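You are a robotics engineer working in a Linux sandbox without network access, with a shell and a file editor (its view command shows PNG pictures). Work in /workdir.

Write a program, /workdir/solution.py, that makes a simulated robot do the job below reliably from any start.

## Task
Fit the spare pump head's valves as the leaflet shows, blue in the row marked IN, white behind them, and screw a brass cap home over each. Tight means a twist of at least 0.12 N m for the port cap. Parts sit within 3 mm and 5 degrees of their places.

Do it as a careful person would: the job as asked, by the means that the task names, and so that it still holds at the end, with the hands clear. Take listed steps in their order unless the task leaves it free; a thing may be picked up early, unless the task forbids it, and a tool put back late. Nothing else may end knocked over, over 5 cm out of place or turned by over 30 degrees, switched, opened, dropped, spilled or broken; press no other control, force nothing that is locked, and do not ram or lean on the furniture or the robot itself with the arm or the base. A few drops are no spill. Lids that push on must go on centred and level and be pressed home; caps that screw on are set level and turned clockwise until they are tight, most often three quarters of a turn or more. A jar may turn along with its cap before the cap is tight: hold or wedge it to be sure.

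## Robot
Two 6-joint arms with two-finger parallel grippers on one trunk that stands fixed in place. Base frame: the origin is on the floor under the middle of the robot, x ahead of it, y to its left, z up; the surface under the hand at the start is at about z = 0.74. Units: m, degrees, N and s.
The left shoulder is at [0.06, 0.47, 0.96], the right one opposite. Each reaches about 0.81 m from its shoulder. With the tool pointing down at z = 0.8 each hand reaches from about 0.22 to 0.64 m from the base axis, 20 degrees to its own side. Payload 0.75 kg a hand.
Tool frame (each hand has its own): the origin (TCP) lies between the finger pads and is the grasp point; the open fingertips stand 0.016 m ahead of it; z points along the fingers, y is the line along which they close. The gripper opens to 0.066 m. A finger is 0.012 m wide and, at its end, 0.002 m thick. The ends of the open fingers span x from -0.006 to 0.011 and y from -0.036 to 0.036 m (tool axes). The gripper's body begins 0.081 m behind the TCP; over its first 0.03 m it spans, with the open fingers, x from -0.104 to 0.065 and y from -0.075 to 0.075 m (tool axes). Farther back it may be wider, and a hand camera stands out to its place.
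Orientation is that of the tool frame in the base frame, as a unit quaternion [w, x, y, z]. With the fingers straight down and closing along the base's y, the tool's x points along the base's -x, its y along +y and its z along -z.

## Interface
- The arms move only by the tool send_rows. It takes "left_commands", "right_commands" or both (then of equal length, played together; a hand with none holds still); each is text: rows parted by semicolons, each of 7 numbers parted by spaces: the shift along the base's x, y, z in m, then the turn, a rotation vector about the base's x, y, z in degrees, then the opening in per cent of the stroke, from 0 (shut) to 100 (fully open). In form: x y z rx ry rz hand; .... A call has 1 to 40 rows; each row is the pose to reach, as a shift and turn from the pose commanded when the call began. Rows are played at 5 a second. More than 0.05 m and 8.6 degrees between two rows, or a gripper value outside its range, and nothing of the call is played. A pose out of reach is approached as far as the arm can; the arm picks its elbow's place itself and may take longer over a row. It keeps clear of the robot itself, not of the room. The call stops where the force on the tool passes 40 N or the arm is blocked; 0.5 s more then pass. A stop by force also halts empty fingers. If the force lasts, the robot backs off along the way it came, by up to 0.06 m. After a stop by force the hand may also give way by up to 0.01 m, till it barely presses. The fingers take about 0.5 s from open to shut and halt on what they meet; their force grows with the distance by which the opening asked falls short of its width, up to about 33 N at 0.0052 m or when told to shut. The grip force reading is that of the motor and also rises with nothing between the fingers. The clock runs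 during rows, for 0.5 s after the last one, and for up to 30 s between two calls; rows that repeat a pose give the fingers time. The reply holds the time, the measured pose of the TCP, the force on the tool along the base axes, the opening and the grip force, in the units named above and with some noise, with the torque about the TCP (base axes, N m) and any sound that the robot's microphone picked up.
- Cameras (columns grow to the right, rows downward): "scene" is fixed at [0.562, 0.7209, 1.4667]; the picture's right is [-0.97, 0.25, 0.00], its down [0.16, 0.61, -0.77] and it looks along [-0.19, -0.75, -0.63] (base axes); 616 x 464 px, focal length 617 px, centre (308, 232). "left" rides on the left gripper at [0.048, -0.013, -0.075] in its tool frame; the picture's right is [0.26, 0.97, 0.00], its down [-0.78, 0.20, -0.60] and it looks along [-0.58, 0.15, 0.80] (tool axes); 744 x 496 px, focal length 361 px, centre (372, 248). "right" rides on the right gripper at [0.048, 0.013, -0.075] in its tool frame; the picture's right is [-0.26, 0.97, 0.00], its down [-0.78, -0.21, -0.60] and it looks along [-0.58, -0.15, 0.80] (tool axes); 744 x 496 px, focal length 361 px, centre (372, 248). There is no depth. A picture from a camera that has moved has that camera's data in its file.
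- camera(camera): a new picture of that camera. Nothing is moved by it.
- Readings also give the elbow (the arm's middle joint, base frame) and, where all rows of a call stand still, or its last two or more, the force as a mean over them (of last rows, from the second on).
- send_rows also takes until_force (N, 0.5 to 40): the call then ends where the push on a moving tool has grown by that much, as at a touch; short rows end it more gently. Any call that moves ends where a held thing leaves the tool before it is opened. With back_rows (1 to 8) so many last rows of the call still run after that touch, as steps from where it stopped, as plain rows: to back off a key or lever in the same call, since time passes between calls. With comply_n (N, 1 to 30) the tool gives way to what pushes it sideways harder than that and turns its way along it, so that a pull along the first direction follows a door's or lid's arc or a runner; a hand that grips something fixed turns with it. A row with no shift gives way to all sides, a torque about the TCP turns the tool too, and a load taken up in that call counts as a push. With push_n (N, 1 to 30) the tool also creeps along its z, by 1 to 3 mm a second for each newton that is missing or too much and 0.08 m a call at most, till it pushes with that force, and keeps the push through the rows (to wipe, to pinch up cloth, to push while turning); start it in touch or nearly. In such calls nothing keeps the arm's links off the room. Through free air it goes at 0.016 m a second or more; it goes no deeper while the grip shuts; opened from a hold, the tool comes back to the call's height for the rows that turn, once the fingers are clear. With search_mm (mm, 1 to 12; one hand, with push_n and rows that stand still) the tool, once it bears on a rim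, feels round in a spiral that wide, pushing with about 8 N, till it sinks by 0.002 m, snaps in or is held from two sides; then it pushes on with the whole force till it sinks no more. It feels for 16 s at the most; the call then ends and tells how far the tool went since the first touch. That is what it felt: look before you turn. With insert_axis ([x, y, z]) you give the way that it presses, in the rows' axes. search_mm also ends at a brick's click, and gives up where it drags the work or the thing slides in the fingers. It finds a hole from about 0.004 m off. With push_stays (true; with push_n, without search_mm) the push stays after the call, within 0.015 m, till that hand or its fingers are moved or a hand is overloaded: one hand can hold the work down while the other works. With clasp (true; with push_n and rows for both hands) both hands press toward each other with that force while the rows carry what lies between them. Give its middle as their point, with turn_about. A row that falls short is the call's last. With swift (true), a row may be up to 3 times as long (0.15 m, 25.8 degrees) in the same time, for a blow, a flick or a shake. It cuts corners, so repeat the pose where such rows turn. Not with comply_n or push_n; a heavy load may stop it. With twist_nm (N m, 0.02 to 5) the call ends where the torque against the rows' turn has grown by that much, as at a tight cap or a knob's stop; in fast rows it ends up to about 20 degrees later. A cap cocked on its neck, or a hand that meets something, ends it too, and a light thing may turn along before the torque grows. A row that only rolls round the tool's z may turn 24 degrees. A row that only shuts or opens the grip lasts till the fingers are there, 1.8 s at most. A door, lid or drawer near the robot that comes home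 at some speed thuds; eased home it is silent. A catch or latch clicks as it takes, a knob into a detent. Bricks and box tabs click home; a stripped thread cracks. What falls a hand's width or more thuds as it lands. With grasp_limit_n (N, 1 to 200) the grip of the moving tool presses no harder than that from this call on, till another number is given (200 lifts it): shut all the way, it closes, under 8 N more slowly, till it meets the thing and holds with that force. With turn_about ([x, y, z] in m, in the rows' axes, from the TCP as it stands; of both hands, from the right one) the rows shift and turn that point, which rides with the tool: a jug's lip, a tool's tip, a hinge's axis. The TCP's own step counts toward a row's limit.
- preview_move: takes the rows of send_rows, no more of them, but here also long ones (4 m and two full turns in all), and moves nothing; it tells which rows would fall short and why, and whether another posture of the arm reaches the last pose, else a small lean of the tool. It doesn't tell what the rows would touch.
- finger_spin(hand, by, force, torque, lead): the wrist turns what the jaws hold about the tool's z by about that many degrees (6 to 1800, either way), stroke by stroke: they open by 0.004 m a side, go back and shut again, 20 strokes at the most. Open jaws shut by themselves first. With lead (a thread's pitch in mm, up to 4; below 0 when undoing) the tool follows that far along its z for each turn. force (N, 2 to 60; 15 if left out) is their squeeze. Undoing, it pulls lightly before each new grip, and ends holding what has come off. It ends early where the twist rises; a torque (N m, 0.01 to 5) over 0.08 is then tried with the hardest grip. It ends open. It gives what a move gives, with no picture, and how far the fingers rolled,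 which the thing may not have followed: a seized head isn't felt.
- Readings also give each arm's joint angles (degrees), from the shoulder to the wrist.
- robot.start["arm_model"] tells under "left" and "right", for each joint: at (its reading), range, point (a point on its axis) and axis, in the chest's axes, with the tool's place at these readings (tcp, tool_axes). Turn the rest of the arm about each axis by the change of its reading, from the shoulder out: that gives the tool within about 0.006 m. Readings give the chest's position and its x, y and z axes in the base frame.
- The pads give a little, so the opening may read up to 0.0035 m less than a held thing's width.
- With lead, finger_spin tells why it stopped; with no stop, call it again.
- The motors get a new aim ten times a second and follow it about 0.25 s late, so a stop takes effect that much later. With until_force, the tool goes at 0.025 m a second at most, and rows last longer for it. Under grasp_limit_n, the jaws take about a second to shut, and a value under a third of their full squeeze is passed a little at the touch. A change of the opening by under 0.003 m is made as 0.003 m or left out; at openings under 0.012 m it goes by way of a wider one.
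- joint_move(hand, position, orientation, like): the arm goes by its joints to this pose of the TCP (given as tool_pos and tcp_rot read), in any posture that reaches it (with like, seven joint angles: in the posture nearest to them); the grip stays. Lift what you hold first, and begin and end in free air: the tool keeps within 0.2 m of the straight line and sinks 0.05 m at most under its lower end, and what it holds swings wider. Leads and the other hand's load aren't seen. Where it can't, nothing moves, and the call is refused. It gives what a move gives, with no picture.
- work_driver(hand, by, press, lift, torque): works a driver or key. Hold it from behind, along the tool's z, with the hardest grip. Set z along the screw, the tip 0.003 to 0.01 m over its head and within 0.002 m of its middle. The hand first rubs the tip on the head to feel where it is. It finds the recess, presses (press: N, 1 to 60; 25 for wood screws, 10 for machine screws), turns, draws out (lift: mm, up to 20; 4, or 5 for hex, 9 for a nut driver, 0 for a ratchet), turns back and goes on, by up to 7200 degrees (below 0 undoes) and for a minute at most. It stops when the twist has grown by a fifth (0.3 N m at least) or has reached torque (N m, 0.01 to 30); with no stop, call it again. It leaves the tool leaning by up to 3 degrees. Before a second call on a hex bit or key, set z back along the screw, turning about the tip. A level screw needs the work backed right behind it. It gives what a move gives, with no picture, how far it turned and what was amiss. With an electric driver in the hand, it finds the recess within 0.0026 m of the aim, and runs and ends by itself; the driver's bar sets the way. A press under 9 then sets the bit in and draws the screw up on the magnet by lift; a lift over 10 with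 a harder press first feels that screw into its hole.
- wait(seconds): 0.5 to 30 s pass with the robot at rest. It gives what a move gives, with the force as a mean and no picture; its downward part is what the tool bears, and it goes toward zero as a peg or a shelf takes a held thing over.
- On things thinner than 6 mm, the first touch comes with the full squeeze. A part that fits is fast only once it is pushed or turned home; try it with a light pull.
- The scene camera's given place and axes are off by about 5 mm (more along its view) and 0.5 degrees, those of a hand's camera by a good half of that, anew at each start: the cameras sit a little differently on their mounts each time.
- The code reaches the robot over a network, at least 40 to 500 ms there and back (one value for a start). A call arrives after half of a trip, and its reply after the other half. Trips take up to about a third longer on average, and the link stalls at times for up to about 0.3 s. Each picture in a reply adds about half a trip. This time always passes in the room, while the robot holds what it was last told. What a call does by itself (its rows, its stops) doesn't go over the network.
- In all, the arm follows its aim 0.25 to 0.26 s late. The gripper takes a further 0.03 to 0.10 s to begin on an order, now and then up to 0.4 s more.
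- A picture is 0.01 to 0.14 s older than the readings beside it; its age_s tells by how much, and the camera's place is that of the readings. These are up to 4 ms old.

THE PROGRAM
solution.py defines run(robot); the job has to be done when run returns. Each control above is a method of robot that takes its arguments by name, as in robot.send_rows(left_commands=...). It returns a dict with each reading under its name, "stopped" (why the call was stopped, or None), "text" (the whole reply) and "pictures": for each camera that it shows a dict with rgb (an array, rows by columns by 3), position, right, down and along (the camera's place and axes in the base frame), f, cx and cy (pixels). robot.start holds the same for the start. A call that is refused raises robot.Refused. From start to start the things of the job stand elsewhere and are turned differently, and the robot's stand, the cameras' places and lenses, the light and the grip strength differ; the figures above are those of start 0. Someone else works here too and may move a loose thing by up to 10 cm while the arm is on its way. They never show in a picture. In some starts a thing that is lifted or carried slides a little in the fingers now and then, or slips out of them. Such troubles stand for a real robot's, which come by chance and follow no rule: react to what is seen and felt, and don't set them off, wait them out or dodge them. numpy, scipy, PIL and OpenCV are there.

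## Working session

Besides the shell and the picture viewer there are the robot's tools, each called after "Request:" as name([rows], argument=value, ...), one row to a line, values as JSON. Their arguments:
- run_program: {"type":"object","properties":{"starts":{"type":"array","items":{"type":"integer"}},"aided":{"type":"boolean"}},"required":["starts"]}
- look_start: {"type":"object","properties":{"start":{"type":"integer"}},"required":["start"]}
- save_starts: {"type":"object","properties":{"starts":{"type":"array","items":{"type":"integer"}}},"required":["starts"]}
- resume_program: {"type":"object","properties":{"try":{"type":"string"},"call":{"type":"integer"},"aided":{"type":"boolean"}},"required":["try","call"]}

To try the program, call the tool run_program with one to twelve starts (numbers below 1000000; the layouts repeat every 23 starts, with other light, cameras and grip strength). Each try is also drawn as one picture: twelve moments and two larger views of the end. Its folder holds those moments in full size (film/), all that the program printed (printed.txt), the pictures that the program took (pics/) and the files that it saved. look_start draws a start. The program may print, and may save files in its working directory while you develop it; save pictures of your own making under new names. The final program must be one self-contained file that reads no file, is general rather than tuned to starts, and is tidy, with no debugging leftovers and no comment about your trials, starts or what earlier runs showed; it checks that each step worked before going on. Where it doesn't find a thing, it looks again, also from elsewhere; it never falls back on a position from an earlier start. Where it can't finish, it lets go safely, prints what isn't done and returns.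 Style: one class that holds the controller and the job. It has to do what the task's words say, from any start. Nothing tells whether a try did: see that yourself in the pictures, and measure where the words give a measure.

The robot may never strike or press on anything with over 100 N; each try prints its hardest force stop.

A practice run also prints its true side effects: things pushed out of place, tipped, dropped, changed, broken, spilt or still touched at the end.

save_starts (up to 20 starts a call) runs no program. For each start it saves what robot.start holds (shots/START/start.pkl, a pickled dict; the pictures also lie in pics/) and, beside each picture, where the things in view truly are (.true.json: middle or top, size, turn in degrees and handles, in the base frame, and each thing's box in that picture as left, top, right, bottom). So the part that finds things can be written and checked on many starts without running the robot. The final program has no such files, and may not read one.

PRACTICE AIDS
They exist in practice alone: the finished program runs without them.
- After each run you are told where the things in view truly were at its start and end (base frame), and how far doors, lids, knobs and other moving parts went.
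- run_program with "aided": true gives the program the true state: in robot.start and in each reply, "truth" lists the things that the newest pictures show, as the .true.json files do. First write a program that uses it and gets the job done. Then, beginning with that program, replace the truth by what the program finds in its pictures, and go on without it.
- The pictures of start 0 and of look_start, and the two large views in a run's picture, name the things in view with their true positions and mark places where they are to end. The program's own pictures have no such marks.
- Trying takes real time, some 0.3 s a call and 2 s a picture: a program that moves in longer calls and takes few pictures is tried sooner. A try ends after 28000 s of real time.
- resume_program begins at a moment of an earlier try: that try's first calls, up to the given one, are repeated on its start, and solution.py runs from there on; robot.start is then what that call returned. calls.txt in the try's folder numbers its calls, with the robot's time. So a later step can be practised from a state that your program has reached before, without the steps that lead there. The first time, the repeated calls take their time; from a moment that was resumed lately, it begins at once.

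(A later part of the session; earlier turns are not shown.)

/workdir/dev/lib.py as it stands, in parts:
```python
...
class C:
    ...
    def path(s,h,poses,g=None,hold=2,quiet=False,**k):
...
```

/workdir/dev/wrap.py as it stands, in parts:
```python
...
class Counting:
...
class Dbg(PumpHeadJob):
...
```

```bash
cd /workdir && sed -n 420,800p dev/p2_job.py
```

```text
        """Rise clear of everything and cross over to a stance, by way of stances that the arm finds easy."""
        now = self.true_pose(arm)
        ends = []
        for place, turn, lean in (stance_of(now), (point, heading, tilt)):
            bearing = self.bearing(arm, place)
            ends.append(np.r_[place[:2], max(place[2], SAFE), bearing + wrap(turn - bearing), lean])
        span = ends[1] - ends[0]
        count = int(max(np.linalg.norm(span[:3]) / 0.029, np.linalg.norm(span[3:]) / 7)) + 2
        turns, leans = np.arange(-30, 31, 3.0), np.arange(-24, 25, 3.0)[:, None]
        marks = [now, frame(shift=ends[0][:3] - apply(now, TIP)) @ now]
        for *place, turn, lean in np.linspace(*ends, count)[1:-1]:
            cost = self.strain(arm, np.array(place), turn + turns, lean + leans) + (turns ** 2 + leans ** 2) / 20 ** 2
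            i, j = np.unravel_index(cost.argmin(), cost.shape)
            marks.append(tool_pose(place, turn + turns[j], lean + leans[i, 0]))
        marks += [tool_pose(ends[1][:3], heading, tilt), tool_pose(point, heading, tilt)]
        steps = [(a, b) for a, b in zip(marks, marks[1:]) if not np.allclose(a, b, atol=1e-4)]
        self.follow(arm, [pose for a, b in steps for pose in line(a, b)], opening)

    def park(self, arm):
        place = apply(inv(self.head), [0.28, 0.33 * arm.side, BENCH_HEIGHT + 0.3])
        self.travel(arm, place, -25 * arm.side - yaw_of(self.head), 0)

    def use(self, arm):
        """Give the bench to one arm and take the other out of its way."""
        if self.busy is not None and self.busy is not arm:
            self.park(self.busy)
        self.busy = arm
        for spot in SURVEY[:5]:
            if not arm.sighted:
                self.gaze(arm, *spot)
        if not arm.sighted:
            raise Setback(f"the {arm.name} hand's camera does not find the pump head")

    # ---- Choosing stances

    def base_of(self, arm):
        """The base frame's pose in the head's frame, as this arm has found it."""
        return inv(self.head @ frame((0, 0, arm.errors[19]), arm.errors[16:19]))

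    def bearing(self, arm, point):
        away = apply(self.head, point) - arm.points[1]
        return np.degrees(np.arctan2(away[1], away[0])) - yaw_of(self.head)

    def obstacles(self, point):
        """Everything on the bench but what is at the given point, as upright cylinders: x, y, radius and top."""
        tops = [self.filled[i].seat + self.filled[i].height if i in self.filled else RIM for i in range(6)]
        things = [(*port[:2], 19 * MM, RIM) for port in PORTS] + [(*p[:2], 13 * MM, top) for p, top in zip(PORTS, tops)]
        for part in self.parts:
            (x, y, z), margin = middle_of(part), 0 if part.ready else 4 * MM
            things.append((x, y, part.kind.radius + margin, z + part.kind.height / 2 + margin))
        for x, y in itertools.product((-MM, MM), repeat=2):
            things += [(74 * x, 25 * y, 14 * MM, 32 * MM), (24 * x, 8 * y, 15 * MM, 37 * MM),
                       (85 * x, 57 * y, 8 * MM, 13 * MM)]
        things = np.array(things)
        distance = np.linalg.norm(things[:, :2] - point[:2], axis=1)
        return things[(distance > 12 * MM) & (distance < max(0.16, np.sort(distance)[3]))]

    def strain(self, arm, point, heading, tilt, opening=None):
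        """How hard stances are for an arm; 1 is about the most that will do. With an opening, obstacles count."""
        base, axes = self.base_of(arm), tool_axes(heading, tilt)
        wrist = point + (WRIST - TIP) @ axes
        span = wrist - apply(base, arm.points[1])
        (upper, fore), reach = arm.links, np.linalg.norm(span, axis=-1)
        slope = np.arcsin(span[..., 2] / reach)
        upper_rise = slope + np.arccos(np.clip((upper ** 2 + reach ** 2 - fore ** 2) / (2 * upper * reach), -1, 1))
        fore_rise = slope - np.arccos(np.clip((fore ** 2 + reach ** 2 - upper ** 2) / (2 * fore * reach), -1, 1))
        turn, lean = np.radians(heading) - np.arctan2(span[..., 1], span[..., 0]), np.radians(tilt)
        ahead, aside, down = np.sin(lean) * np.cos(turn), np.sin(lean) * np.sin(turn), np.cos(lean)
        pitch = np.arccos(np.clip(ahead * np.cos(fore_rise) - down * np.sin(fore_rise), -1, 1))
        roll = np.arctan2(np.abs(aside), ahead * np.sin(fore_rise) + down * np.cos(fore_rise))
        cost = (excess(reach, 0.555, 0.592) + excess(upper_rise / RAD, 18, 10.5) + excess(pitch / RAD, 35, 18)
                + excess(pitch / RAD, 100, 120) + excess(roll / RAD, 50, 100))
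        shape = hand_points(WIDE if opening is None else opening)
        hand = point[..., None, :] + (shape - TIP) @ axes
        front = np.where(hand[..., 2] > 0.09, apply(inv(base), hand)[..., 0], 1).min(-1)
        front = np.minimum(front, apply(inv(base), wrist + 0.01 * axes[..., 2, :])[..., 0] - 0.042)
        cost += excess(front - ROBOT_FRONT, 0.025, 0.003)
        _, normal, distance = self.leaflet
        if normal is not None:
            gap = np.maximum(distance + 0.33 * hand[..., 2] - hand @ normal, hand[..., 2] - 0.28)
            cost += excess(gap.min(-1), 0.03, 0.008)
        if opening is not None:
            x, y, radius, top = self.obstacles(point).T
            gaps, low = hand[..., 2] + 0.2 * np.maximum(shape[:, 2] + 0.03, 0), hand[..., 2] < 0.07
            px, py, pz = hand[low].T
            things = np.maximum(np.hypot(px[:, None] - x, py[:, None] - y) - radius, pz[:, None] - top).min(-1)
            clutter = np.maximum(self.clearance[cell_of(hand[low])], pz - CLUTTER_HEIGHT)
            gaps[low] = np.minimum(gaps[low], np.minimum(things, clutter))
            cost += excess(gaps.min(-1), 12 * MM, 2 * MM)
        return cost

    def easiest(self, arm, point, cost_of):
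        """For each tilt, the least cost at a point and the heading that has it."""
        headings = self.bearing(arm, point) + TURNS
        cost = cost_of(headings) + 0.1 * (TURNS / 90) ** 2
        return cost.min(1), headings[cost.argmin(1)]

    def pick_stances(self, arm, part):
        point = part.pose[:3, 3] + part.kind.hold * UP

        def cost_of(headings):
            cost = self.strain(arm, point, headings, TILTS, part.kind.opening)
            cost += 0.5 * self.strain(arm, backed_off(point, headings, TILTS), headings, TILTS)
            return cost + (part.kind is CAP) * (wrap(headings - yaw_of(part.pose), 60) / 15) ** 2
        return self.easiest(arm, point, cost_of)

    def place_stances(self, arm, kind, port):
        """For a cap the heading is the middle of its strokes."""
        point = PORTS[port] + (kind.seat + kind.hold + 4 * MM * (kind is not CAP)) * UP
        turns = (-STROKE / 2, 0, STROKE / 2) if kind is CAP else (0,)
        return self.easiest(arm, point, lambda headings: np.max(
            [self.strain(arm, point, headings + turn, TILTS, kind.opening) for turn in turns], 0))

    def plan(self, kind, ports):
        """Pair the loose parts of a kind with the ports. Returns a transfer for each pair."""
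        parts = [part for part in self.parts if part.kind is kind]
        costs, plans = np.full((len(ports), len(parts)), np.inf), {}
        for arm in self.arms:
            picks = [self.pick_stances(arm, part) for part in parts]
            places = [self.place_stances(arm, kind, port) for port in ports]
            for (i, place), (j, pick) in itertools.product(enumerate(places), enumerate(picks)):
                cost = place[0] + pick[0] + 0.2 * ((TILTS[:, 0] - 18) / 15) ** 2 + 0.4 * (arm is not self.arms[0])
                k = cost.argmin()
                if cost[k] < costs[i, j]:
                    costs[i, j] = cost[k]
                    plans[i, j] = SimpleNamespace(arm=arm, part=parts[j], port=ports[i], level=k, tilt=TILTS[k, 0],
                                                  pick=pick[1][k], place=place[1][k], cost=cost[k])
        return [plans[pair] for pair in zip(*optimize.linear_sum_assignment(np.minimum(costs, 1e3) ** 2))]

    def free_spots(self, arm):
        """A few places on the bare bench that have room round them and are in easy reach."""
        room = ndimage.distance_transform_edt(np.pad(self.bare & self.ground, 1))[1:-1, 1:-1] * CELL
        for part in self.parts:
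            room = np.minimum(room, np.linalg.norm((MAP - middle_of(part))[..., :2], axis=-1) - part.kind.radius)
        own, main = (np.linalg.norm((MAP - apply(self.base_of(each), each.points[1]))[..., :2], axis=-1)
                     for each in (arm, self.arms[0]))
        worth = np.minimum(room, 0.025 + room / 4) - 0.08 * np.abs(own - 0.47) - np.maximum(main - 0.6, 0)
        spots = []
        for _ in range(6):
            spots.append(MAP[np.unravel_index(worth.argmax(), worth.shape)])
            worth[np.linalg.norm(MAP - spots[-1], axis=-1) < 0.05] = -np.inf
        return [spot for spot in spots if room[cell_of(spot)] > 0.028] or spots[:1]

    def landings(self, arm, kind, pitches):
        """The best way to stand a part on the bench, for each pitch that it may have while the tool is upright.

        A part that cannot be stood up in one go is left lying across the arm's reach, which suits the next go.
        Returns the costs and the stances.
        """
        spots = self.free_spots(arm)
        headings = np.array([self.bearing(arm, spot) + TURNS for spot in spots])
        strain = np.array([self.strain(arm, spot + (kind.waist - 2 * MM) * UP, turns, ALL_TILTS, kind.opening + 7 * MM)
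                           for spot, turns in zip(spots, headings)])
        pitch = wrap(np.reshape(pitches, (-1, 1, 1, 1)) - ALL_TILTS)
        rest = np.digitize(np.abs(pitch), kind.tips)
        cost = (2 * strain + 0.1 * (TURNS / 90) ** 2 + (ALL_TILTS / 70) ** 2
                + ((np.abs(pitch) - np.take(kind.rests, rest)) / np.where(rest, 60, 25)) ** 2
                + (rest > 0) * (2.5 + 1.5 * rest + np.cos(TURNS * RAD) ** 2))
        cost = cost.reshape(len(pitch), -1)
        best = zip(*np.unravel_index(cost.argmin(1), strain.shape))
        return cost.min(1), [(spots[i], headings[i, k], ALL_TILTS[j, 0]) for i, j, k in best]

    def plan_shift(self, part):
        """The best way to take a part, however it lies, so as to stand it on a free spot."""
        return min((self.shift_with(arm, part) for arm in self.arms), key=lambda plan: plan.cost)

    def shift_with(self, arm, part):
        kind, waist = part.kind, apply(part.pose, part.kind.waist * UP)
        headings = self.bearing(arm, waist) + TURNS
        backwards, aside, down = (tool_axes(headings, 0) @ part.pose[:3, 2]).T
        strain = (self.strain(arm, waist - 2 * MM * UP, headings, ALL_TILTS, kind.opening + 7 * MM)
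                  + 0.5 * self.strain(arm, backed_off(waist, headings, ALL_TILTS), headings, ALL_TILTS))
        pitches = np.round(np.arctan2(-backwards, -down) / RAD / 3) * 3 + ALL_TILTS
        choices = np.unique(pitches)
        cost = (2 * strain + (aside / (9 * RAD)) ** 2 + 0.1 * (TURNS / 90) ** 2 + (ALL_TILTS / 70) ** 2
                + self.landings(arm, kind, choices)[0][np.searchsorted(choices, pitches)])
        i, j = np.unravel_index(cost.argmin(), cost.shape)
        return SimpleNamespace(arm=arm, heading=headings[j], tilt=ALL_TILTS[i, 0], strain=strain[i, j],
                               cost=cost[i, j] + 0.8 * (arm is not self.arms[0]))

    # ---- Looking

    def look(self, arm):
        """A picture from an arm's camera, placed in the head's frame."""
        view = make_view(self.robot.camera(camera=arm.name)["pictures"][arm.name])
        hide_fingers(view, arm.mount, arm.width)
        view.pose = self.true_pose(arm) @ arm.mount
        return view

    def fit_mount(self, arm, view):
        """Find how the hand's camera sits from the fingers' outline."""
        edges, spread = finger_outline(arm.width), [0.15 * RAD] * 3 + [3 * MM] * 3
        fit = search_outline(view, lambda eye: edges, inv(arm.mount), spread, 36, 5)
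        fit = fit_outline(view, lambda eye: edges, inv(arm.mount), spread, fit.pose, (3, 2, 1, 1))
        if fit.share > 0.6:
            arm.mount = inv(fit.pose)
        return fit.share > 0.6

    def sight_head(self, arm, view):
        """Measure the head in a hand camera's picture and correct the arm's model and the view's pose by it."""
        def seen(errors):
            return inv(self.true_pose(arm, errors=errors) @ arm.mount)

        def outline(eye):
            return head_outline(eye, [port for port, kind in self.filled.items() if kind is CAP])

        errors, doubt = np.r_[arm.errors[:20], np.zeros(6)], np.diag(MODEL_SPREAD ** 2)
        doubt[:20, :20] = arm.doubt[:20, :20]
        guess = seen(errors)
        slope = np.array([twist_of(inv(guess) @ seen(errors + e * 1e-5)) for e in np.eye(26)]).T / 1e-5
        spread = 2 * np.sqrt(np.diag(slope @ doubt @ slope.T)) + ([0.2 * RAD] * 3 + [1 * MM] * 3)
        if arm.sighted:
            fit = search_outline(view, outline, guess, spread, 16)
        else:
            rough = find_head(view, self.head @ inv(guess), self.head[2, 3]).pose
            fit = fit_outline(view, outline, rough @ standing(0 * UP, 180 * ((inv(guess) @ rough)[0, 0] < 0)), spread)
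        if fit.share < 0.45 or fit.count < (100 if arm.sighted else 300):
            return False
        noise = np.linalg.inv(fit.info + np.eye(6)) + np.diag([0.03 * RAD] * 3 + [0.1 * MM] * 3) ** 2
        gain = doubt @ slope.T @ np.linalg.inv(slope @ doubt @ slope.T + noise)
        change = np.zeros(26)
        for _ in range(3):
            change = gain @ (twist_of(inv(seen(errors + change)) @ fit.pose) + slope @ change)
        arm.errors, arm.doubt, arm.sighted = errors + change, doubt - gain @ slope @ doubt, True
        view.pose = inv(seen(arm.errors))
        return True

    def observe(self, arm):
        """A picture from an arm's camera, with the arm's model corrected by it where it shows the head."""
        view = self.look(arm)
        self.sight_head(arm, view)
        return view

    @staticmethod
    def measure(view, outline, pose, spread, reach, yaws=(0,)):
        """Fit a part near a pose. spread is in degrees and millimetres. The fit's pose is in the head's frame."""
        spread = np.array(spread) * ([RAD] * 3 + [MM] * 3)
        fit = max((search_outline(view, outline, inv(view.pose) @ pose @ standing(0 * UP, yaw), spread, reach)
                   for yaw in yaws), key=lambda fit: fit.score)
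        fit.pose = view.pose @ fit.pose
        fit.found = fit.share > 0.5 and fit.count > 40
        return fit

    def measure_about(self, view, outline, pose, pivot, spread, reach):
        """Like measure, with the spread given in the frame of a pivot."""
        local = inv(pivot) @ pose
        fit = self.measure(view, reframed(outline, local), pivot, spread, reach)
        fit.pose = fit.pose @ local
        return fit

    def locate_head(self):
        """Find the head roughly with the scene camera, or else with a hand's camera."""
        for arm in [None] + self.arms:
            view = make_view(self.robot.camera(camera="scene")["pictures"]["scene"]) if arm is None else self.look(arm)
            camera = view.pose if arm is None else self.head @ view.pose
            fit = find_head(view, camera, BENCH_HEIGHT)
            if fit.share > 0.45 and fit.count > 200:
                pose = camera @ fit.pose
                self.head = standing([*pose[:2, 3], BENCH_HEIGHT], yaw_of(pose) + 180 * (pose[:2, 1] @ pose[:2, 3] < 0))
                return
        raise Setback("the pump head is not to be seen")

    def before_leaflet(self, points):
        _, normal, distance = self.leaflet
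        return normal is None or points @ normal < distance + 3 * MM

    def chart(self, view, bench):
        """Note where the bench is bare, where it is ground that parts may lie on, and how far any clutter is."""
        masks, shown = colour_masks(view, MAP, bench)
        shown &= ~behind_head(MAP, view.pose[:3, 3])
        self.seen = self.seen | shown
        self.bare = self.bare | morph(morph(masks[None] & shown, cv2.MORPH_CLOSE, CELL), cv2.MORPH_OPEN, 2 * CELL)
        self.ground = morph(self.bare | on_plate(MAP), cv2.MORPH_CLOSE, 20 * MM)
        self.ground &= self.before_leaflet(MAP)
        clutter = morph(self.seen & ~self.ground & self.before_leaflet(MAP), cv2.MORPH_OPEN, 9 * MM)
        self.clearance = ndimage.distance_transform_edt(~clutter) * CELL

    def scan(self, view, bench):
        """Add the upright parts that a view shows to those known. Returns the patches that remain unexplained."""
        unexplained = []
        for score, kind, point in blobs(view, bench):
            known = [middle_of(part) for part in self.parts if part.kind is kind or not part.ready]
            if near(point, known, 14 * MM) or on_plate(point) or not self.before_leaflet(point):
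                continue
            fit = self.measure(view, kind.outline, standing(point * [1, 1, 0]), [0.5, 0.5, 10, 6, 6, 1.5], 8,
                               (0, 20, 40) if kind is CAP else (0,))
            place = fit.pose[:3, 3]
            if behind_head(point[None], view.pose[:3, 3])[0] and self.filled or near(place, self.doubted, 12 * MM):
                fit.found = False
            if fit.found and looks_like(view, bench, kind, place):
                self.parts = [part for part in self.parts if not near(place, [middle_of(part)], 18 * MM)]
                self.parts.append(SimpleNamespace(kind=kind, pose=standing(place, yaw_of(fit.pose)), ready=True))
            else:
                unexplained.append((score, kind, point))
        return unexplained

    def gaze(self, arm, along, across):
        """Look from well above at a spot that lies so far beyond and beside the head, as seen from the shoulder."""
        spot = apply(standing(0 * UP, self.bearing(arm, 0 * UP)), [along, across, 0])
        heading = self.bearing(arm, spot)
        points = spot - (GAZE - TIP) @ tool_axes(heading, TILTS[:, 0])
        k = (self.strain(arm, points, heading, TILTS[:, 0]) + 0.2 * (TILTS[:, 0] / 20) ** 2).argmin()
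        self.travel(arm, points[k], heading, TILTS[k, 0], WIDE)
        view = self.observe(arm)
        if (bench := bench_colour(view)) is not None:
            arm.bench = bench
        return view

    def hover(self, point):
        """Bring a hand's camera close above a point. Returns the arm, or None where neither gets there."""
        stances = []
        for arm in self.arms:
            cost, headings = self.easiest(arm, point, lambda turns: self.strain(
                arm, backed_off(point, turns, TILTS), turns, TILTS) + 0.2 * (TILTS / 20) ** 2)
            k = cost.argmin()
            stances.append((cost[k] + (arm is not self.busy), arm, headings[k], TILTS[k, 0]))
        cost, arm, heading, tilt = min(stances, key=lambda stance: stance[0])
        if cost > 4:
            return None
        self.use(arm)
        self.travel(arm, backed_off(point, heading, tilt), heading, tilt, WIDE)
        return arm

    def examine(self, arm, view, part):
        """Find out from a close view how a part lies. Forgets the part where it is not there."""
        kind, eye = part.kind, view.pose[:3, 3]
        fit = size_up(view, arm.bench, kind, middle_of(part))
        self.parts = [other for other in self.parts if other is not part]
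        if fit.share < 0.38 or fit.cover < 0.15:
            self.doubted.append(middle_of(part))
            return False
        part.pose, low = fit.pose, surface(kind.body, fit.pose)[..., 2].min()
        if low < (4 * MM if on_plate(middle_of(part)) else 9 * MM):
            sight = middle_of(part) - eye
            part.pose, low = frame(shift=-sight * low / sight[2]) @ part.pose, 0
        part.ready = low == 0 and lean_of(part.pose) < 20
        if part.ready:
            part.pose = standing(middle_of(part) * [1, 1, 0], yaw_of(part.pose))
        self.parts = [other for other in self.parts if not near(middle_of(part), [middle_of(other)], 12 * MM)] + [part]
        return True

    def follow_up(self, patches, visited):
        """Look closely at unexplained patches for as long as parts of their colour are missing."""
        for _, kind, point in sorted(patches, key=lambda patch: -patch[0]):
            taken = visited + [middle_of(part) for part in self.parts]
            if kind in self.missing() and self.ground[cell_of(point)] and not near(point, taken, 16 * MM):
                visited.append(point)
                if arm := self.hover(point):
                    part = SimpleNamespace(kind=kind, pose=standing(point - kind.height / 2 * UP), ready=False)
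                    self.examine(arm, self.observe(arm), part)

    def missing(self):
        """The kinds of which fewer loose parts are known than are still needed."""
        return [kind for kind, ports in self.jobs_left() if sum(part.kind is kind for part in self.parts) < len(ports)]

    def row(self, kind):
        """The ports for a kind of part, in the order of work."""
        if kind is CAP:
            return [3, 4, 5, 0, 1, 2]
        return [0, 1, 2] if (kind is BLUE) == (self.vote > 0) else [3, 4, 5]

    def survey(self):
        """Look the bench over, from one place after another, for the labels, the leaflet and the loose parts."""
        arm, patches, visited, again = self.arms[0], [], [], len(self.first_views) == 3
        self.parts = [part for part in self.parts if not part.ready]
        self.seen, self.bare = np.zeros((2, *MAP.shape[:2]), bool)
        for count, spot in enumerate(SURVEY):
            self.use(arm)
            view = self.gaze(arm, *np.add(spot, (count > 2) * 0.03 * wrap(PATIENCE - self.patience, 3)))
            if not self.filled:
                self.vote += label_vote(view)
            if count == len(self.first_views) < 3:
                self.first_views.append(view)
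                self.leaflet = max(self.leaflet, leaflet_foot(view), key=lambda foot: foot[0])
            elif count < len(self.first_views):
                patches += blobs_on_head(view, self.first_views[count], arm.bench, self.filled)
            self.chart(view, arm.bench)
            patches += self.scan(view, arm.bench)
            if count >= 2 and again:
                self.follow_up(patches, visited)
            if count >= 2 and abs(self.vote) > 0.5 and not self.missing():
```

```bash
cd /workdir && sed -n 800,1136p dev/p2_job.py
```

```text
            if count >= 2 and abs(self.vote) > 0.5 and not self.missing():
                return
        if abs(self.vote) < 0.2:
            raise Setback("the labels IN and OUT cannot be read")

    def prepare(self):
        for arm in self.arms:
            self.fit_mount(arm, make_view(self.robot.start["pictures"][arm.name]))
            self.park(arm)
        self.locate_head()
        self.arms.sort(key=lambda arm: np.linalg.norm(arm.points[1] - self.head[:3, 3]))

    # ---- Taking parts and putting them down

    def refind(self, view, part, doubt, reach, yaws=(0,), height=1.0):
        """Look for an upright part where it should stand and note its place anew. Returns how well it fits."""
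        fit = self.measure(view, part.kind.outline, part.pose, [0.5, 0.5, 8, doubt, doubt, height], reach,
                           yaws if part.kind is CAP else (0,))
        if fit.found:
            part.pose = standing(fit.pose[:3, 3], yaw_of(fit.pose))
        return fit.share * fit.found

    def take(self, arm, part):
        """Note that a part is in the jaws and how it sits there."""
        self.parts = [other for other in self.parts if other is not part]
        arm.load, arm.held = part, inv(self.true_pose(arm)) @ part.pose
        arm.taken = (arm.width, arm.held)

    def fetch(self, plan):
        """Take an upright part from the bench."""
        arm, part, kind, tilt = plan.arm, plan.part, plan.part.kind, plan.tilt

        def grasp():
            part.pose[2, 3] = 0
            return part.pose[:3, 3] + kind.hold * UP

        self.use(arm)
        self.travel(arm, backed_off(grasp(), plan.pick, tilt), plan.pick, tilt, kind.opening)
        view = self.observe(arm)
        if self.refind(view, part, 6, 30, (0, 20, 40)) < 0.6 and not (self.examine(arm, view, part) and part.ready):
            raise Setback(f"a {kind.name} does not stand where it did")
        self.scan(view, arm.bench)
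        heading = self.pick_stances(arm, part)[1][plan.level]
        if abs(heading - plan.pick) > 12:
            self.travel(arm, backed_off(grasp(), heading, tilt), heading, tilt)
        self.move(arm, tool_pose(grasp() + 3 * MM * UP, heading, tilt), 0.02)
        if not self.refind(self.observe(arm), part, 3, 16):
            raise Setback(f"a {kind.name} has moved")
        self.settle(arm, tool_pose(part.pose[:3, 3] + kind.hold * UP, heading, tilt), upright=1 * MM)
        self.grip(arm, 0, grasp_limit_n=200)
        part.pose = standing(part.pose[:3, 3], heading)
        if abs(arm.width - kind.width) > 2.5 * MM or not self.refind(self.observe(arm), part, 3, 12, height=0.5):
            raise Setback(f"the jaws did not close squarely on a {kind.name}")
        self.take(arm, part)

    def seize(self, part, plan):
        """Take a part by its waist, however it lies."""
        arm, kind, heading, tilt = plan.arm, part.kind, plan.heading, plan.tilt
        along = tool_axes(heading, tilt)[2]

        def grasp():
            waist = apply(part.pose, kind.waist * UP)
            floor = RIM if waist[2] > 32 * MM else 8 * MM * on_plate(waist)
            point = waist + 4.5 * MM * along
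            return np.r_[point[:2], max(point[2], floor + (1.5 + 5 * abs(np.sin(tilt * RAD))) * MM)]

        def track(doubt, reach):
            pivot = standing(middle_of(part), heading)
            fit = self.measure_about(self.observe(arm), kind.fallen, part.pose, pivot, [8, 3, 6, doubt, doubt, 1], reach)
            if fit.share > 0.4:
                part.pose = fit.pose

        self.use(arm)
        self.travel(arm, backed_off(grasp(), heading, tilt), heading, tilt, kind.opening + 7 * MM)
        track(4, 20)
        self.move(arm, tool_pose(grasp() - 12 * MM * along, heading, tilt), 0.02)
        track(3, 16)
        self.settle(arm, tool_pose(grasp(), heading, tilt))
        self.grip(arm, 0, grasp_limit_n=200)
        if arm.width < kind.width - 3 * MM:
            raise Setback(f"the jaws missed a {kind.name}")
        track(3, 16)
        self.take(arm, part)

    def set_down(self, arm):
        """Put the held part on a free spot of the bench, as upright as the arm can get it, and draw back."""
        part, axis = arm.load, (tool_pose(0 * UP, 0, 0) @ arm.held)[:3, 2]
        spot, heading, tilt = self.landings(arm, part.kind, [np.arctan2(axis[0], axis[2]) / RAD])[1][0]
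        tool = tool_pose(0 * UP, heading, tilt)
        lowest = min(surface(part.kind.body, tool @ arm.held)[..., 2].min(), apply(tool, hand_points(0))[:, 2].min())
        self.travel(arm, spot + (12 * MM - lowest) * UP, heading, tilt)
        self.observe(arm)
        self.move(arm, tool_pose(spot - (2 * MM + lowest) * UP, heading, tilt), 0.003, touching=True)
        self.grip(arm, part.kind.opening + 7 * MM)
        part.pose, part.ready, arm.load = self.true_pose(arm) @ arm.held, False, None
        self.parts.append(part)
        self.move(arm, tool_pose(backed_off(spot, heading, tilt), heading, tilt))

    def shift(self, part):
        """Move a part that has fallen over, or stands badly, to a free spot."""
        self.patience -= 1
        plan = self.plan_shift(part)
        if plan.strain > 9:
            raise Setback(f"a {part.kind.name} lies where the hands cannot take it")
        self.seize(part, plan)
        self.set_down(plan.arm)

    def rescue(self, part):
        """Look at a part that may have fallen over, and set it right if it has."""
        arm = self.hover(middle_of(part))
        if arm is None or not self.examine(arm, self.observe(arm), part):
            self.parts = [other for other in self.parts if other is not part]
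            raise Setback(f"a {part.kind.name} is not where it was left")
        if not part.ready:
            self.shift(part)

    # ---- Fitting parts

    @staticmethod
    def carrying(arm, base, heading):
        """The tool's pose that has the held part upright with its base at a point."""
        tool = inv(arm.held)
        return standing(base, heading - stance_of(tool)[1]) @ tool

    def check_hold(self, arm):
        """Sight the head and measure the held part again, which may have slid down or swung about the fingertips."""
        kind, view, tool = arm.load.kind, self.observe(arm), self.true_pose(arm)
        pivot = standing(*stance_of(self.true_pose(arm))[:2])
        firm, slid = (self.measure_about(view, kind.outline, tool @ arm.held, pivot, spread, reach) for spread, reach in
                      (([0.3, 0.5, 0.3, 0.3, 0.3, 0.3], 3), ([0.7, 3, 0.7, 0.6, 0.4, 3], 24)))
        if slid.score > firm.score + 12:
            arm.held = inv(tool) @ slid.pose
        width, held = arm.taken
        if max(firm.share, slid.share) < 0.35 or abs(arm.width - width) > 2.5 * MM or lean_of(inv(held) @ arm.held) > 10:
            raise Setback(f"a {kind.name} is no longer held as it was")

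    def fit_valve(self, plan):
        """Lower the held valve into its pocket and let go just above the floor, with the fingertips above the rim."""
        arm, kind, port, heading = plan.arm, plan.part.kind, PORTS[plan.port], plan.place
        for outwards in np.array([-0.6, -0.6, -1.8, 0.6, -2.8]) * MM:
            spot = apply(standing(port, self.bearing(arm, port)), [outwards, 0, 0])
            self.raise_over(arm, spot + (RIM + 12 * MM) * UP, heading)
            self.settle(arm, self.carrying(arm, spot + (RIM + 3 * MM) * UP, heading), upright=3 * MM)
            corner = apply(inv(arm.held), hand_points(kind.width))[:, 2].min()
            depth = np.clip(RIM + 1.5 * MM - corner, kind.seat + 2 * MM, kind.seat + 6 * MM)
            self.move(arm, self.carrying(arm, spot + depth * UP, heading), 0.005, touching=True)
            if (self.true_pose(arm) @ arm.held)[2, 3] < kind.seat + 7.5 * MM:
                self.grip(arm, kind.width + 5 * MM)
                arm.load = None
                return
        raise Setback(f"a {kind.name} does not go into its pocket")

    def raise_over(self, arm, base, heading):
        """Bring the held part's base to a point above a port and check the hold."""
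        pose = self.carrying(arm, base, heading)
        if near(apply(self.true_pose(arm), TIP), [apply(pose, TIP)], 10 * MM):
            self.move(arm, pose, 0.008)
        else:
            self.travel(arm, *stance_of(pose))
        self.check_hold(arm)

    def check_valve(self, plan):
        """See whether a valve sits on the floor of its pocket; one that stands proud is pressed down."""
        arm, kind, port, heading, tilt = plan.arm, plan.part.kind, PORTS[plan.port], plan.place, plan.tilt
        for height in np.array([5, 12, -2]) * MM:
            self.travel(arm, backed_off(port + (RIM + height) * UP, heading, min(tilt, 27)), heading, tilt,
                        max(arm.opening, kind.width + 5 * MM))
            fit = self.measure(self.observe(arm), in_port(kind.outline, kind.seat), standing(port + kind.seat * UP),
                               [3, 3, 0.1, 0.7, 0.7, 4], 20)
            if fit.found and abs(fit.pose[2, 3] - kind.seat) < 2.5 * MM:
                self.filled[plan.port], self.patience = kind, PATIENCE
                return True
            if fit.found and fit.pose[2, 3] > kind.seat:
                top = apply(standing(port, heading), [3 * MM, 0, kind.seat + kind.height])
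                self.travel(arm, top + 18 * MM * UP, heading, tilt, 0)
                self.move(arm, tool_pose(top, heading, tilt), 0.003, touching=True)
        return False

    def sweep(self, arm, plan, height, start, end):
        """Tool poses that turn about a port from one angle of the stroke to another, clockwise as it grows."""
        angles = np.linspace(start, end, int(abs(end - start) / 7.6) + 2)[1:]
        return [self.carrying(arm, PORTS[plan.port] + height * UP, plan.place + STROKE / 2 - angle) for angle in angles]

    def set_cap(self, plan):
        """Set the held cap level on its port, over the valve's top, and give it the first stroke."""
        arm, heading = plan.arm, plan.place + STROKE / 2
        for outwards in np.array([-0.3, -0.8, 0.8, -1.8, 1.8, -2.8, 2.8, 0]) * MM:
            spot = apply(standing(PORTS[plan.port], heading), [outwards, 0, 0])
            self.raise_over(arm, spot + (RIM + 15 * MM) * UP, heading)
            self.settle(arm, self.carrying(arm, spot + (RIM + 9 * MM) * UP, heading), 0.9 * MM, 2 * MM)
            self.move(arm, self.carrying(arm, spot + (CAP_RESTS - 3 * MM) * UP, heading), 0.003, touching=True)
            if arm.width > 5 * MM and (self.true_pose(arm) @ arm.held)[2, 3] < CAP_RESTS + 1.3 * MM:
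                arm.load, self.filled[plan.port] = None, CAP
                self.follow(arm, self.sweep(arm, plan, CAP_RESTS - 4 * MM, 0, STROKE), touching=True, twist_nm=0.25)
                return
        raise Setback("a cap does not go into its port")

    def measure_cap(self, arm, plan, height):
        """The height of a level cap on a port and the angle of the stroke at which the jaws meet its flats."""
        pose = standing(PORTS[plan.port] + height * UP, plan.place + STROKE / 2)
        fit = self.measure(self.observe(arm), in_port(cap_outline, height), pose, [1.5, 1.5, 8, 0.5, 0.5, 2], 8,
                           (0, 20, 40))
        if fit.share > 0.42 and lean_of(fit.pose) < 4:
            return fit.pose[2, 3], (yaw_of(pose) - yaw_of(fit.pose) + 15) % 60 - 15
        return None

    def screw(self, plan):
        """Turn a cap stroke by stroke until it is down on the rim and has stopped the hand in two strokes running."""
        arm, height, angle, binds, unseen = plan.arm, CAP_RESTS, STROKE, 0, 0
        arm.held = inv(tool_pose(CAP.hold * UP, 0, plan.tilt))
        if arm.opening > 0:
            self.use(arm)
            self.travel(arm, PORTS[plan.port] + (height + CAP.hold) * UP, plan.place - STROKE / 2, plan.tilt, CAP.opening)
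        for stroke in range(45):
            self.follow(arm, self.sweep(arm, plan, height, angle, 0), CAP.opening)
            angle = 0
            if binds or unseen or stroke % 4 == 0:
                found = self.measure_cap(arm, plan, height)
                unseen = 0 if found else unseen + 1
                if unseen == 3:
                    break
                height, phase = found or (height, 0)
                if found and binds >= 2 and height < CAP.seat + 0.9 * MM:
                    self.tight.add(plan.port)
                    self.patience = PATIENCE
                    return
                if abs(phase) > 5:
                    self.follow(arm, self.sweep(arm, plan, height, 0, phase))
                    angle = phase
            press = 3 * MM if height > CAP_RESTS - 0.6 * MM else 1 * MM
            step, end, bound = 20 if height < CAP.seat + 0.7 * MM else 2 * STROKE, max(STROKE, angle + 25), False
            while angle < end and not bound:
                start, angle = angle, min(angle + step, end)
                stop = self.follow(arm, self.sweep(arm, plan, height - press, start, angle), 0, touching=True,
                                   twist_nm=0.25, grasp_limit_n=TURNING_GRIP)
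                bound = bool(stop) or arm.width > 22.3 * MM
                height = max(height - PITCH * (angle - start) / 360, CAP.seat)
            binds = binds + 1 if bound else 0
            angle = wrap(plan.place + STROKE / 2 - stance_of(self.true_pose(arm))[1])
        if height > CAP_RESTS - 1 * MM:
            self.filled[plan.port] = BLUE if plan.port in self.row(BLUE) else WHITE
        raise Setback("a cap does not screw down level and tight")

    # ---- The job

    def transfer(self, kind, ports):
        plans = self.plan(kind, ports)
        if not plans:
            self.patience -= 3
            raise Setback(f"a {kind.name} is missing")
        plan = plans[0] if kind is CAP else max(plans, key=lambda plan: plan.cost)
        if plan.cost > 11 or plan.cost > 3.5 and plan.cost > self.plan_shift(plan.part).strain + 3.5:
            self.shift(plan.part)
            return
        self.fetch(plan)
        self.pending = plan
        if kind is CAP:
            self.set_cap(plan)
            self.screw(plan)
        else:
            self.fit_valve(plan)
            if not self.check_valve(plan):
                raise Setback(f"a {kind.name} does not sit in its pocket")
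        self.pending = None

    def let_go(self, arm):
        """Empty a hand without dropping anything, and draw it back."""
        self.grip(arm, arm.opening)
        if arm.load is not None and arm.width > 5 * MM:
            self.set_down(arm)
        arm.load = None
        if arm.opening < arm.width - 1 * MM:
            self.grip(arm, arm.width + 6 * MM)
        point, heading, tilt = stance_of(self.true_pose(arm))
        self.move(arm, tool_pose(np.r_[point[:2], max(point[2], SAFE)], heading, tilt), touching=True)

    def resume(self):
        """Take up the work after a setback: a cap may be half screwed on, and a lost valve may have gone home."""
        arm, plan = self.busy, self.pending
        at_port = plan is not None and near(apply(self.true_pose(arm), TIP), [PORTS[plan.port]], 0.03)
        self.let_go(arm)
        if plan is not None and self.filled.get(plan.port) is CAP:
            self.grip(arm, CAP.opening)
            self.screw(plan)
        elif at_port and plan.part.kind is not CAP:
            self.check_valve(plan)
        self.pending = None

    def work(self):
        if self.busy is None:
            self.prepare()
        else:
            self.resume()
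        if len(self.tight) < 6:
            self.survey()
        while len(self.tight) < 6 and self.patience > 0:
            fallen = [part for part in self.parts if not part.ready]
            if fallen:
                self.rescue(fallen[0])
            else:
                self.transfer(*self.jobs_left()[0])

    def jobs_left(self):
        """Each kind of part that is still to be fitted, in the leaflet's order, with the ports that lack it."""
        jobs = [(kind, [port for port in self.row(kind) if port not in self.filled]) for kind in (BLUE, WHITE)]
        jobs.append((CAP, [port for port in self.row(CAP) if self.filled.get(port) is not CAP]))
        return [(kind, ports) for kind, ports in jobs if ports]

    def withdraw(self):
        self.let_go(self.busy)
        self.park(self.busy)

    def attempt(self, step):
        """Run a step. Returns whether it went through."""
        try:
            step()
        except (Setback, self.robot.Refused) as trouble:
            print(f"Setback: {trouble}.")
            self.patience -= 1
            return False
        return True

    def run(self):
        while len(self.tight) < 6 and self.patience > 0:
            self.attempt(self.work)
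        for _ in range(3):
            if self.busy is None or self.attempt(self.withdraw):
                break
        left = [f"{len(ports)} x {kind.name} to fit" for kind, ports in self.jobs_left()]
        if len(self.tight) < 6:
            print("Not done:", ", ".join(left + [f"{6 - len(self.tight)} x cap to tighten."]))
        else:
            print("All six valves are fitted and all six caps are tight.")


def run(robot):
    PumpHeadJob(robot).run()
```

```bash
cd /workdir && cat dev/wrap.py && cat dev/ev.sh && cat dev/capstat.py
```

```text
"""debug wrapper around main.PumpHeadJob: logs to log.txt, saves views"""
import sys,pickle,time,traceback,os; sys.path.insert(0,'/workdir/dev')
import main
from main import *
np.set_printoptions(suppress=True,linewidth=220,formatter={'float':lambda x:'%.1f'%x})
def six(x): return np.r_[np.degrees(x[:3]),x[3:]*1000]
class Counting:
    def __init__(s,robot,n=0): s._r=robot; s.n=n; s.start=robot.start; s.Refused=robot.Refused
    def __getattr__(s,k):
        f=getattr(s._r,k)
        def g(**kw): s.n+=1; s.last=f(**kw); return s.last
        return g
LOG=open('log.txt','a',buffering=1)
class Dbg(PumpHeadJob):
    nv=0; keep=True
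    def log(s,*a): print('%4.0f #%d'%(s.reply['t'],s.robot.n),*a,file=LOG)
    def send(s,arm,aims,opening,**o):
        stop=super().send(arm,aims,opening,**o); r=s.reply
        odd=[l for l in r['text'].split('\n') if l.strip() and not l.startswith(('left','right','chest','t:'))]+[l for l in r['text'].split('\n') if l.startswith(('left hand','right hand'))]
        p,h,t=stance_of(s.true_pose(arm))
        s.log('  ',arm.name[0],sys._getframe(2).f_code.co_name if 0 else '',len(aims),'tip',p*1000,'h%.1f t%.1f w%.1f'%(h,t,arm.width*1000),'F',np.array(r[arm.name+'_contact_force']),'Tz',r[arm.name+'_ft_torque'][2],*(['STOP',stop] if stop else []),*odd)
        return stop
    def learn_leads(s,arm,q,way):
        m=s.jacobian(arm,q)@(arm.q-q); m[3:]=(inv(s.head)@arm.reading)[:3,:3]@m[3:]
        s.log('        miss',six(m),'q',np.degrees(q).round()); super().learn_leads(arm,q,way)
    def look(s,arm):
        v=super().look(arm); s.nv+=1; v.n=s.nv; v.items=[]; v.arm=arm.name; s.flush(); s.view=v; v.raw=v.pose.copy(); v.truth=s.robot.last.get('truth'); v.base=s.base_of(arm)
        s.log('  look',v.n); return v
    def flush(s):
        v=s.__dict__.pop('view',None)
        if v is None: return
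        im=np.clip(v.rgb,0,255).astype('u1').copy()
        for outline,pose,col in v.items:
            pose=inv(v.pose)@pose
            for u,w in in_picture(v,outline(inv(pose)[:3,3]),pose)[2]: cv2.circle(im,(int(round(u)),int(round(w))),1,col,-1)
        cv2.imwrite('v%03d.jpg'%v.n,im[...,::-1],[1,85])
        if s.keep: pickle.dump(dict(png=cv2.imencode('.png',v.rgb.astype('u1'))[1],hidden=cv2.imencode('.png',v.hidden)[1],pose=v.pose,f=v.f,centre=v.centre,head=s.head,arm=v.arm,truth=v.truth,base=v.base,filled={k:x.name for k,x in s.filled.items()}),open('v%03d.pkl'%v.n,'wb'))
    def sight_head(s,arm,view):
        old=s.true_pose(arm); ok=super().sight_head(arm,view)
        s.log('  sight',ok,'%.2f %d'%(LAST[0].share,LAST[0].count),six(np.r_[twist_of(s.true_pose(arm)@inv(old))[:3],(s.true_pose(arm)-old)[:3,3]]))
        capped=[p for p,k in s.filled.items() if k is CAP]
        view.items.append((lambda e:head_outline(e,capped),np.eye(4),(255,0,0) if ok else (90,0,0))); return ok
    def measure(s,view,outline,pose,*a,**k):
        f=super().measure(view,outline,pose,*a,**k)
        s.log('  fit',outline.__name__[:5],f.found,'%.2f %d'%(f.share,f.count),f.pose[:3,3]*1000,'yaw %.1f lean %.1f'%(yaw_of(f.pose),lean_of(f.pose)),'moved',six(twist_of(inv(pose)@f.pose)))
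        if hasattr(view,'items'): view.items.append((outline,f.pose,(0,255,0) if f.found else (255,0,255)))
        return f
    def transfer(s,kind,ports):
        s.checkpoint(kind.name+str(ports)); super().transfer(kind,ports)
    def fetch(s,p):
        s.log('PLAN',p.arm.name,p.part.kind.name,p.part.pose[:2,3]*1000,'port',p.port,'tilt',p.tilt,'pick %.0f place %.0f cost %.2f'%(p.pick,p.place,p.cost)); super().fetch(p)
    def attempt(s,step):
        def logged():
            try: step()
            except Exception as e: s.log('SETBACK',repr(e)[:150]); raise
        return super().attempt(logged)
    def examine(s,arm,view,part):
        ok=super().examine(arm,view,part); f=SIZED[0]
        s.log('EXAMINE',part.kind.name,ok,'%.2f %.2f'%(f.share,f.cover),middle_of(part)*1000,'lean %.0f low %.1f'%(lean_of(f.pose),surface(part.kind.body,f.pose)[...,2].min()*1000),part.ready)
        view.items.append((part.kind.fallen,f.pose,(0,255,255))); return ok
    def rescue(s,part):
        s.checkpoint('rescue'); super().rescue(part)
    def seize(s,part,p):
        s.log('SEIZE',p.arm.name,part.kind.name,'h%.0f t%.0f strain %.1f cost %.1f'%(p.heading-s.bearing(p.arm,middle_of(part)),p.tilt,p.strain,p.cost)); super().seize(part,p)
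    def set_down(s,arm):
        part=arm.load; super().set_down(arm); s.log('SETDOWN',middle_of(part)*1000,'lean %.0f'%lean_of(part.pose))
    def survey(s):
        s.checkpoint('survey'); super().survey(); s.log('SURVEYED',len(s.parts),[k.name for k in s.missing()])
    def run(s):
        try: super().run()
        finally: s.flush(); s.log('END',len(s.tight))
    def checkpoint(s,tag):
        d={k:v for k,v in s.__dict__.items() if k not in('robot','view')}
        d['first_views']=[SimpleNamespace(log=v.log.astype('f2'),hidden=v.hidden,pose=v.pose,f=v.f,centre=v.centre) for v in s.first_views] if tag in('survey','rescue') else []; pickle.dump((d,s.robot.n),open('ck_%d.pkl'%s.robot.n,'wb')); s.log('CHECKPOINT',tag)
LAST=[None]
for name in ('search_outline','fit_outline'):
    def hook(f=getattr(main,name)):
        def g(*a,**k): LAST[0]=f(*a,**k); return LAST[0]
        return g
    setattr(main,name,hook())
SIZED=[None]
def _size(*a,f=main.size_up): SIZED[0]=f(*a); return SIZED[0]
main.size_up=_size
class Quick(Dbg):
    def screw(s,plan):
        arm=plan.arm; s.grip(arm,CAP.opening); s.measure_cap(arm,plan,CAP_RESTS); s.tight.add(plan.port); s.patience=PATIENCE
class Dropper(Quick):
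    """practice only: lets parts fall on the way, to try the recovery"""
    drops=(0,3,6,8); carried=0; span=(0.1,0.7)
    def fetch(s,plan):
        super().fetch(plan); n=len(s.filled)+len(s.tight); done=s.__dict__.setdefault('done',set())
        if n in s.drops and n not in done:
            done.add(n); arm=plan.arm; p,h,t=stance_of(s.true_pose(arm)); u=np.random.default_rng().uniform(*s.span)
            q=p+(PORTS[plan.port]-p)*u; s.travel(arm,np.r_[q[:2],SAFE],h,t); s.log('DROP',plan.part.kind.name,q*1000)
            s.grip(arm,arm.width+2.5*MM); s.grip(arm,arm.width+8*MM); s.grip(arm,0); s.pending=plan
            raise Setback('practice drop')
def restore(robot,path,cls=Dbg):
    d,n=pickle.load(open('/workdir/runs/'+path,'rb')); c=cls.__new__(cls); c.__dict__.update(d); c.robot=Counting(robot,n)
    kinds={k.name:k for k in (BLUE,WHITE,CAP)}
    for p in c.parts+([c.pending.part] if c.pending else []): p.kind=kinds[p.kind.name]
    for v in c.first_views: v.log=v.log.astype('f4')
    c.filled={p:kinds[k.name] for p,k in c.filled.items()}
    return c
def loadv(f):
    d=pickle.load(open(f,'rb')); p=d['pose']
    v=make_view(dict(rgb=cv2.imdecode(d['png'],1),right=p[:3,0],down=p[:3,1],along=p[:3,2],position=p[:3,3],f=d['f'],cx=d['centre'][0]+.5,cy=d['centre'][1]+.5))
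    v.hidden=cv2.imdecode(d['hidden'],0); v.d=d; return v
#!/bin/bash
# ev.sh run : key events per start
for d in /workdir/runs/$1_start*; do echo "== $(basename $d)"; grep -E "${2:-DROP|SETBACK|EXAMINE|SEIZE|SETDOWN|SURVEYED|END}" $d/log.txt | cut -c1-${3:-130}; done
import re,sys,glob,numpy as np
P=[(x,y) for y in (-25,25) for x in (-48,0,48)]
for f in sorted(glob.glob(f'runs/{sys.argv[1]}_start*/log.txt')):
    L=open(f).read().split('\n'); i=0
    for i,l in enumerate(L):
        m=re.search(r'PLAN (\w+) cap .* port (\d) tilt (\S+)',l)
        if not m: continue
        port=np.array(P[int(m[2])]); tips=[]; fits=[]; res='?'
        for k in L[i+1:]:
            if 'CHECKPOINT' in k or 'SETBACK' in k: res='FAIL' if 'go into' in k else 'ok' if 'CHECK' in k else 'other'; break
            t=re.search(r' [lr] +(\d+) tip \[(\S+) (\S+) (\S+)\] h(\S+) t(\S+) w(\S+)',k)
            if t: tips.append([float(x) for x in t.groups()])
            t=re.search(r'fit cap_o \w+ (\S+) \d+ \[(\S+) (\S+) (\S+)\].*lean (\S+) moved \[(.*)\]',k)
            if t and float(t[4])>30: fits.append((len(tips),[float(x) for x in t.groups()[:5]],t[6]))
        if len(fits)<2: continue
        n=fits[1][0]; T=np.array(tips[n-1:]); 
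        j=next((j for j in range(1,len(T)) if T[j,0]>=3),None)
        if j is None: continue
        h=np.radians(T[j,4]); R=np.array([[np.cos(h),np.sin(h)],[-np.sin(h),np.cos(h)]])
        firm,slid=fits[0][1],fits[1][1]; use=slid if slid[0]>firm[0]+.05 else firm
        off=np.array(use[1:4])-T[0,1:4]
        a=T[j-1,1:4]+off; b=T[j,1:4]+off
        print(f[13:-8].ljust(5),m[1][0],m[2],m[3][:2],res.ljust(4),'n',j-1,'above %5.1f %5.1f z%.1f'%(*(R@(a[:2]-port)),a[2]),' down %5.1f %5.1f z%.1f'%(*(R@(b[:2]-port)),b[2]),'share %.2f %.2f'%(firm[0],slid[0]),'slid',fits[1][2] if use is slid else '')
```

```bash
cd /workdir && python3 dev/capstat.py 021 | cut -c1-150; grep -c . runs/021_start*/log.txt; dev/ev.sh 021 SETBACK | grep -v "practice"; cat > solution.py <<'E'
import sys; sys.path.insert(0,'/workdir/dev')
from wrap import *
def run(robot):
    Dbg(Counting(robot)).run()
E
df -h /workdir | tail -1; du -sh runs
```

```text
runs/021_start18/log.txt:1341
runs/021_start4/log.txt:1117
runs/021_start6/log.txt:1085
runs/021_start9/log.txt:1173
== 021_start18
 148 #79 SETBACK Setback('a blue valve does not stand where it did')
 604 #320 SETBACK Setback('a cap does not stand where it did')
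== 021_start4
== 021_start6
 580 #328 SETBACK Setback('a cap does not stand where it did')
== 021_start9
  38 #17 SETBACK Setback('a blue valve has moved')
 401 #234 SETBACK Setback('a cap does not stand where it did')
/dev/vda        252G  4.5G   77G   6% /
2.9G	runs
```

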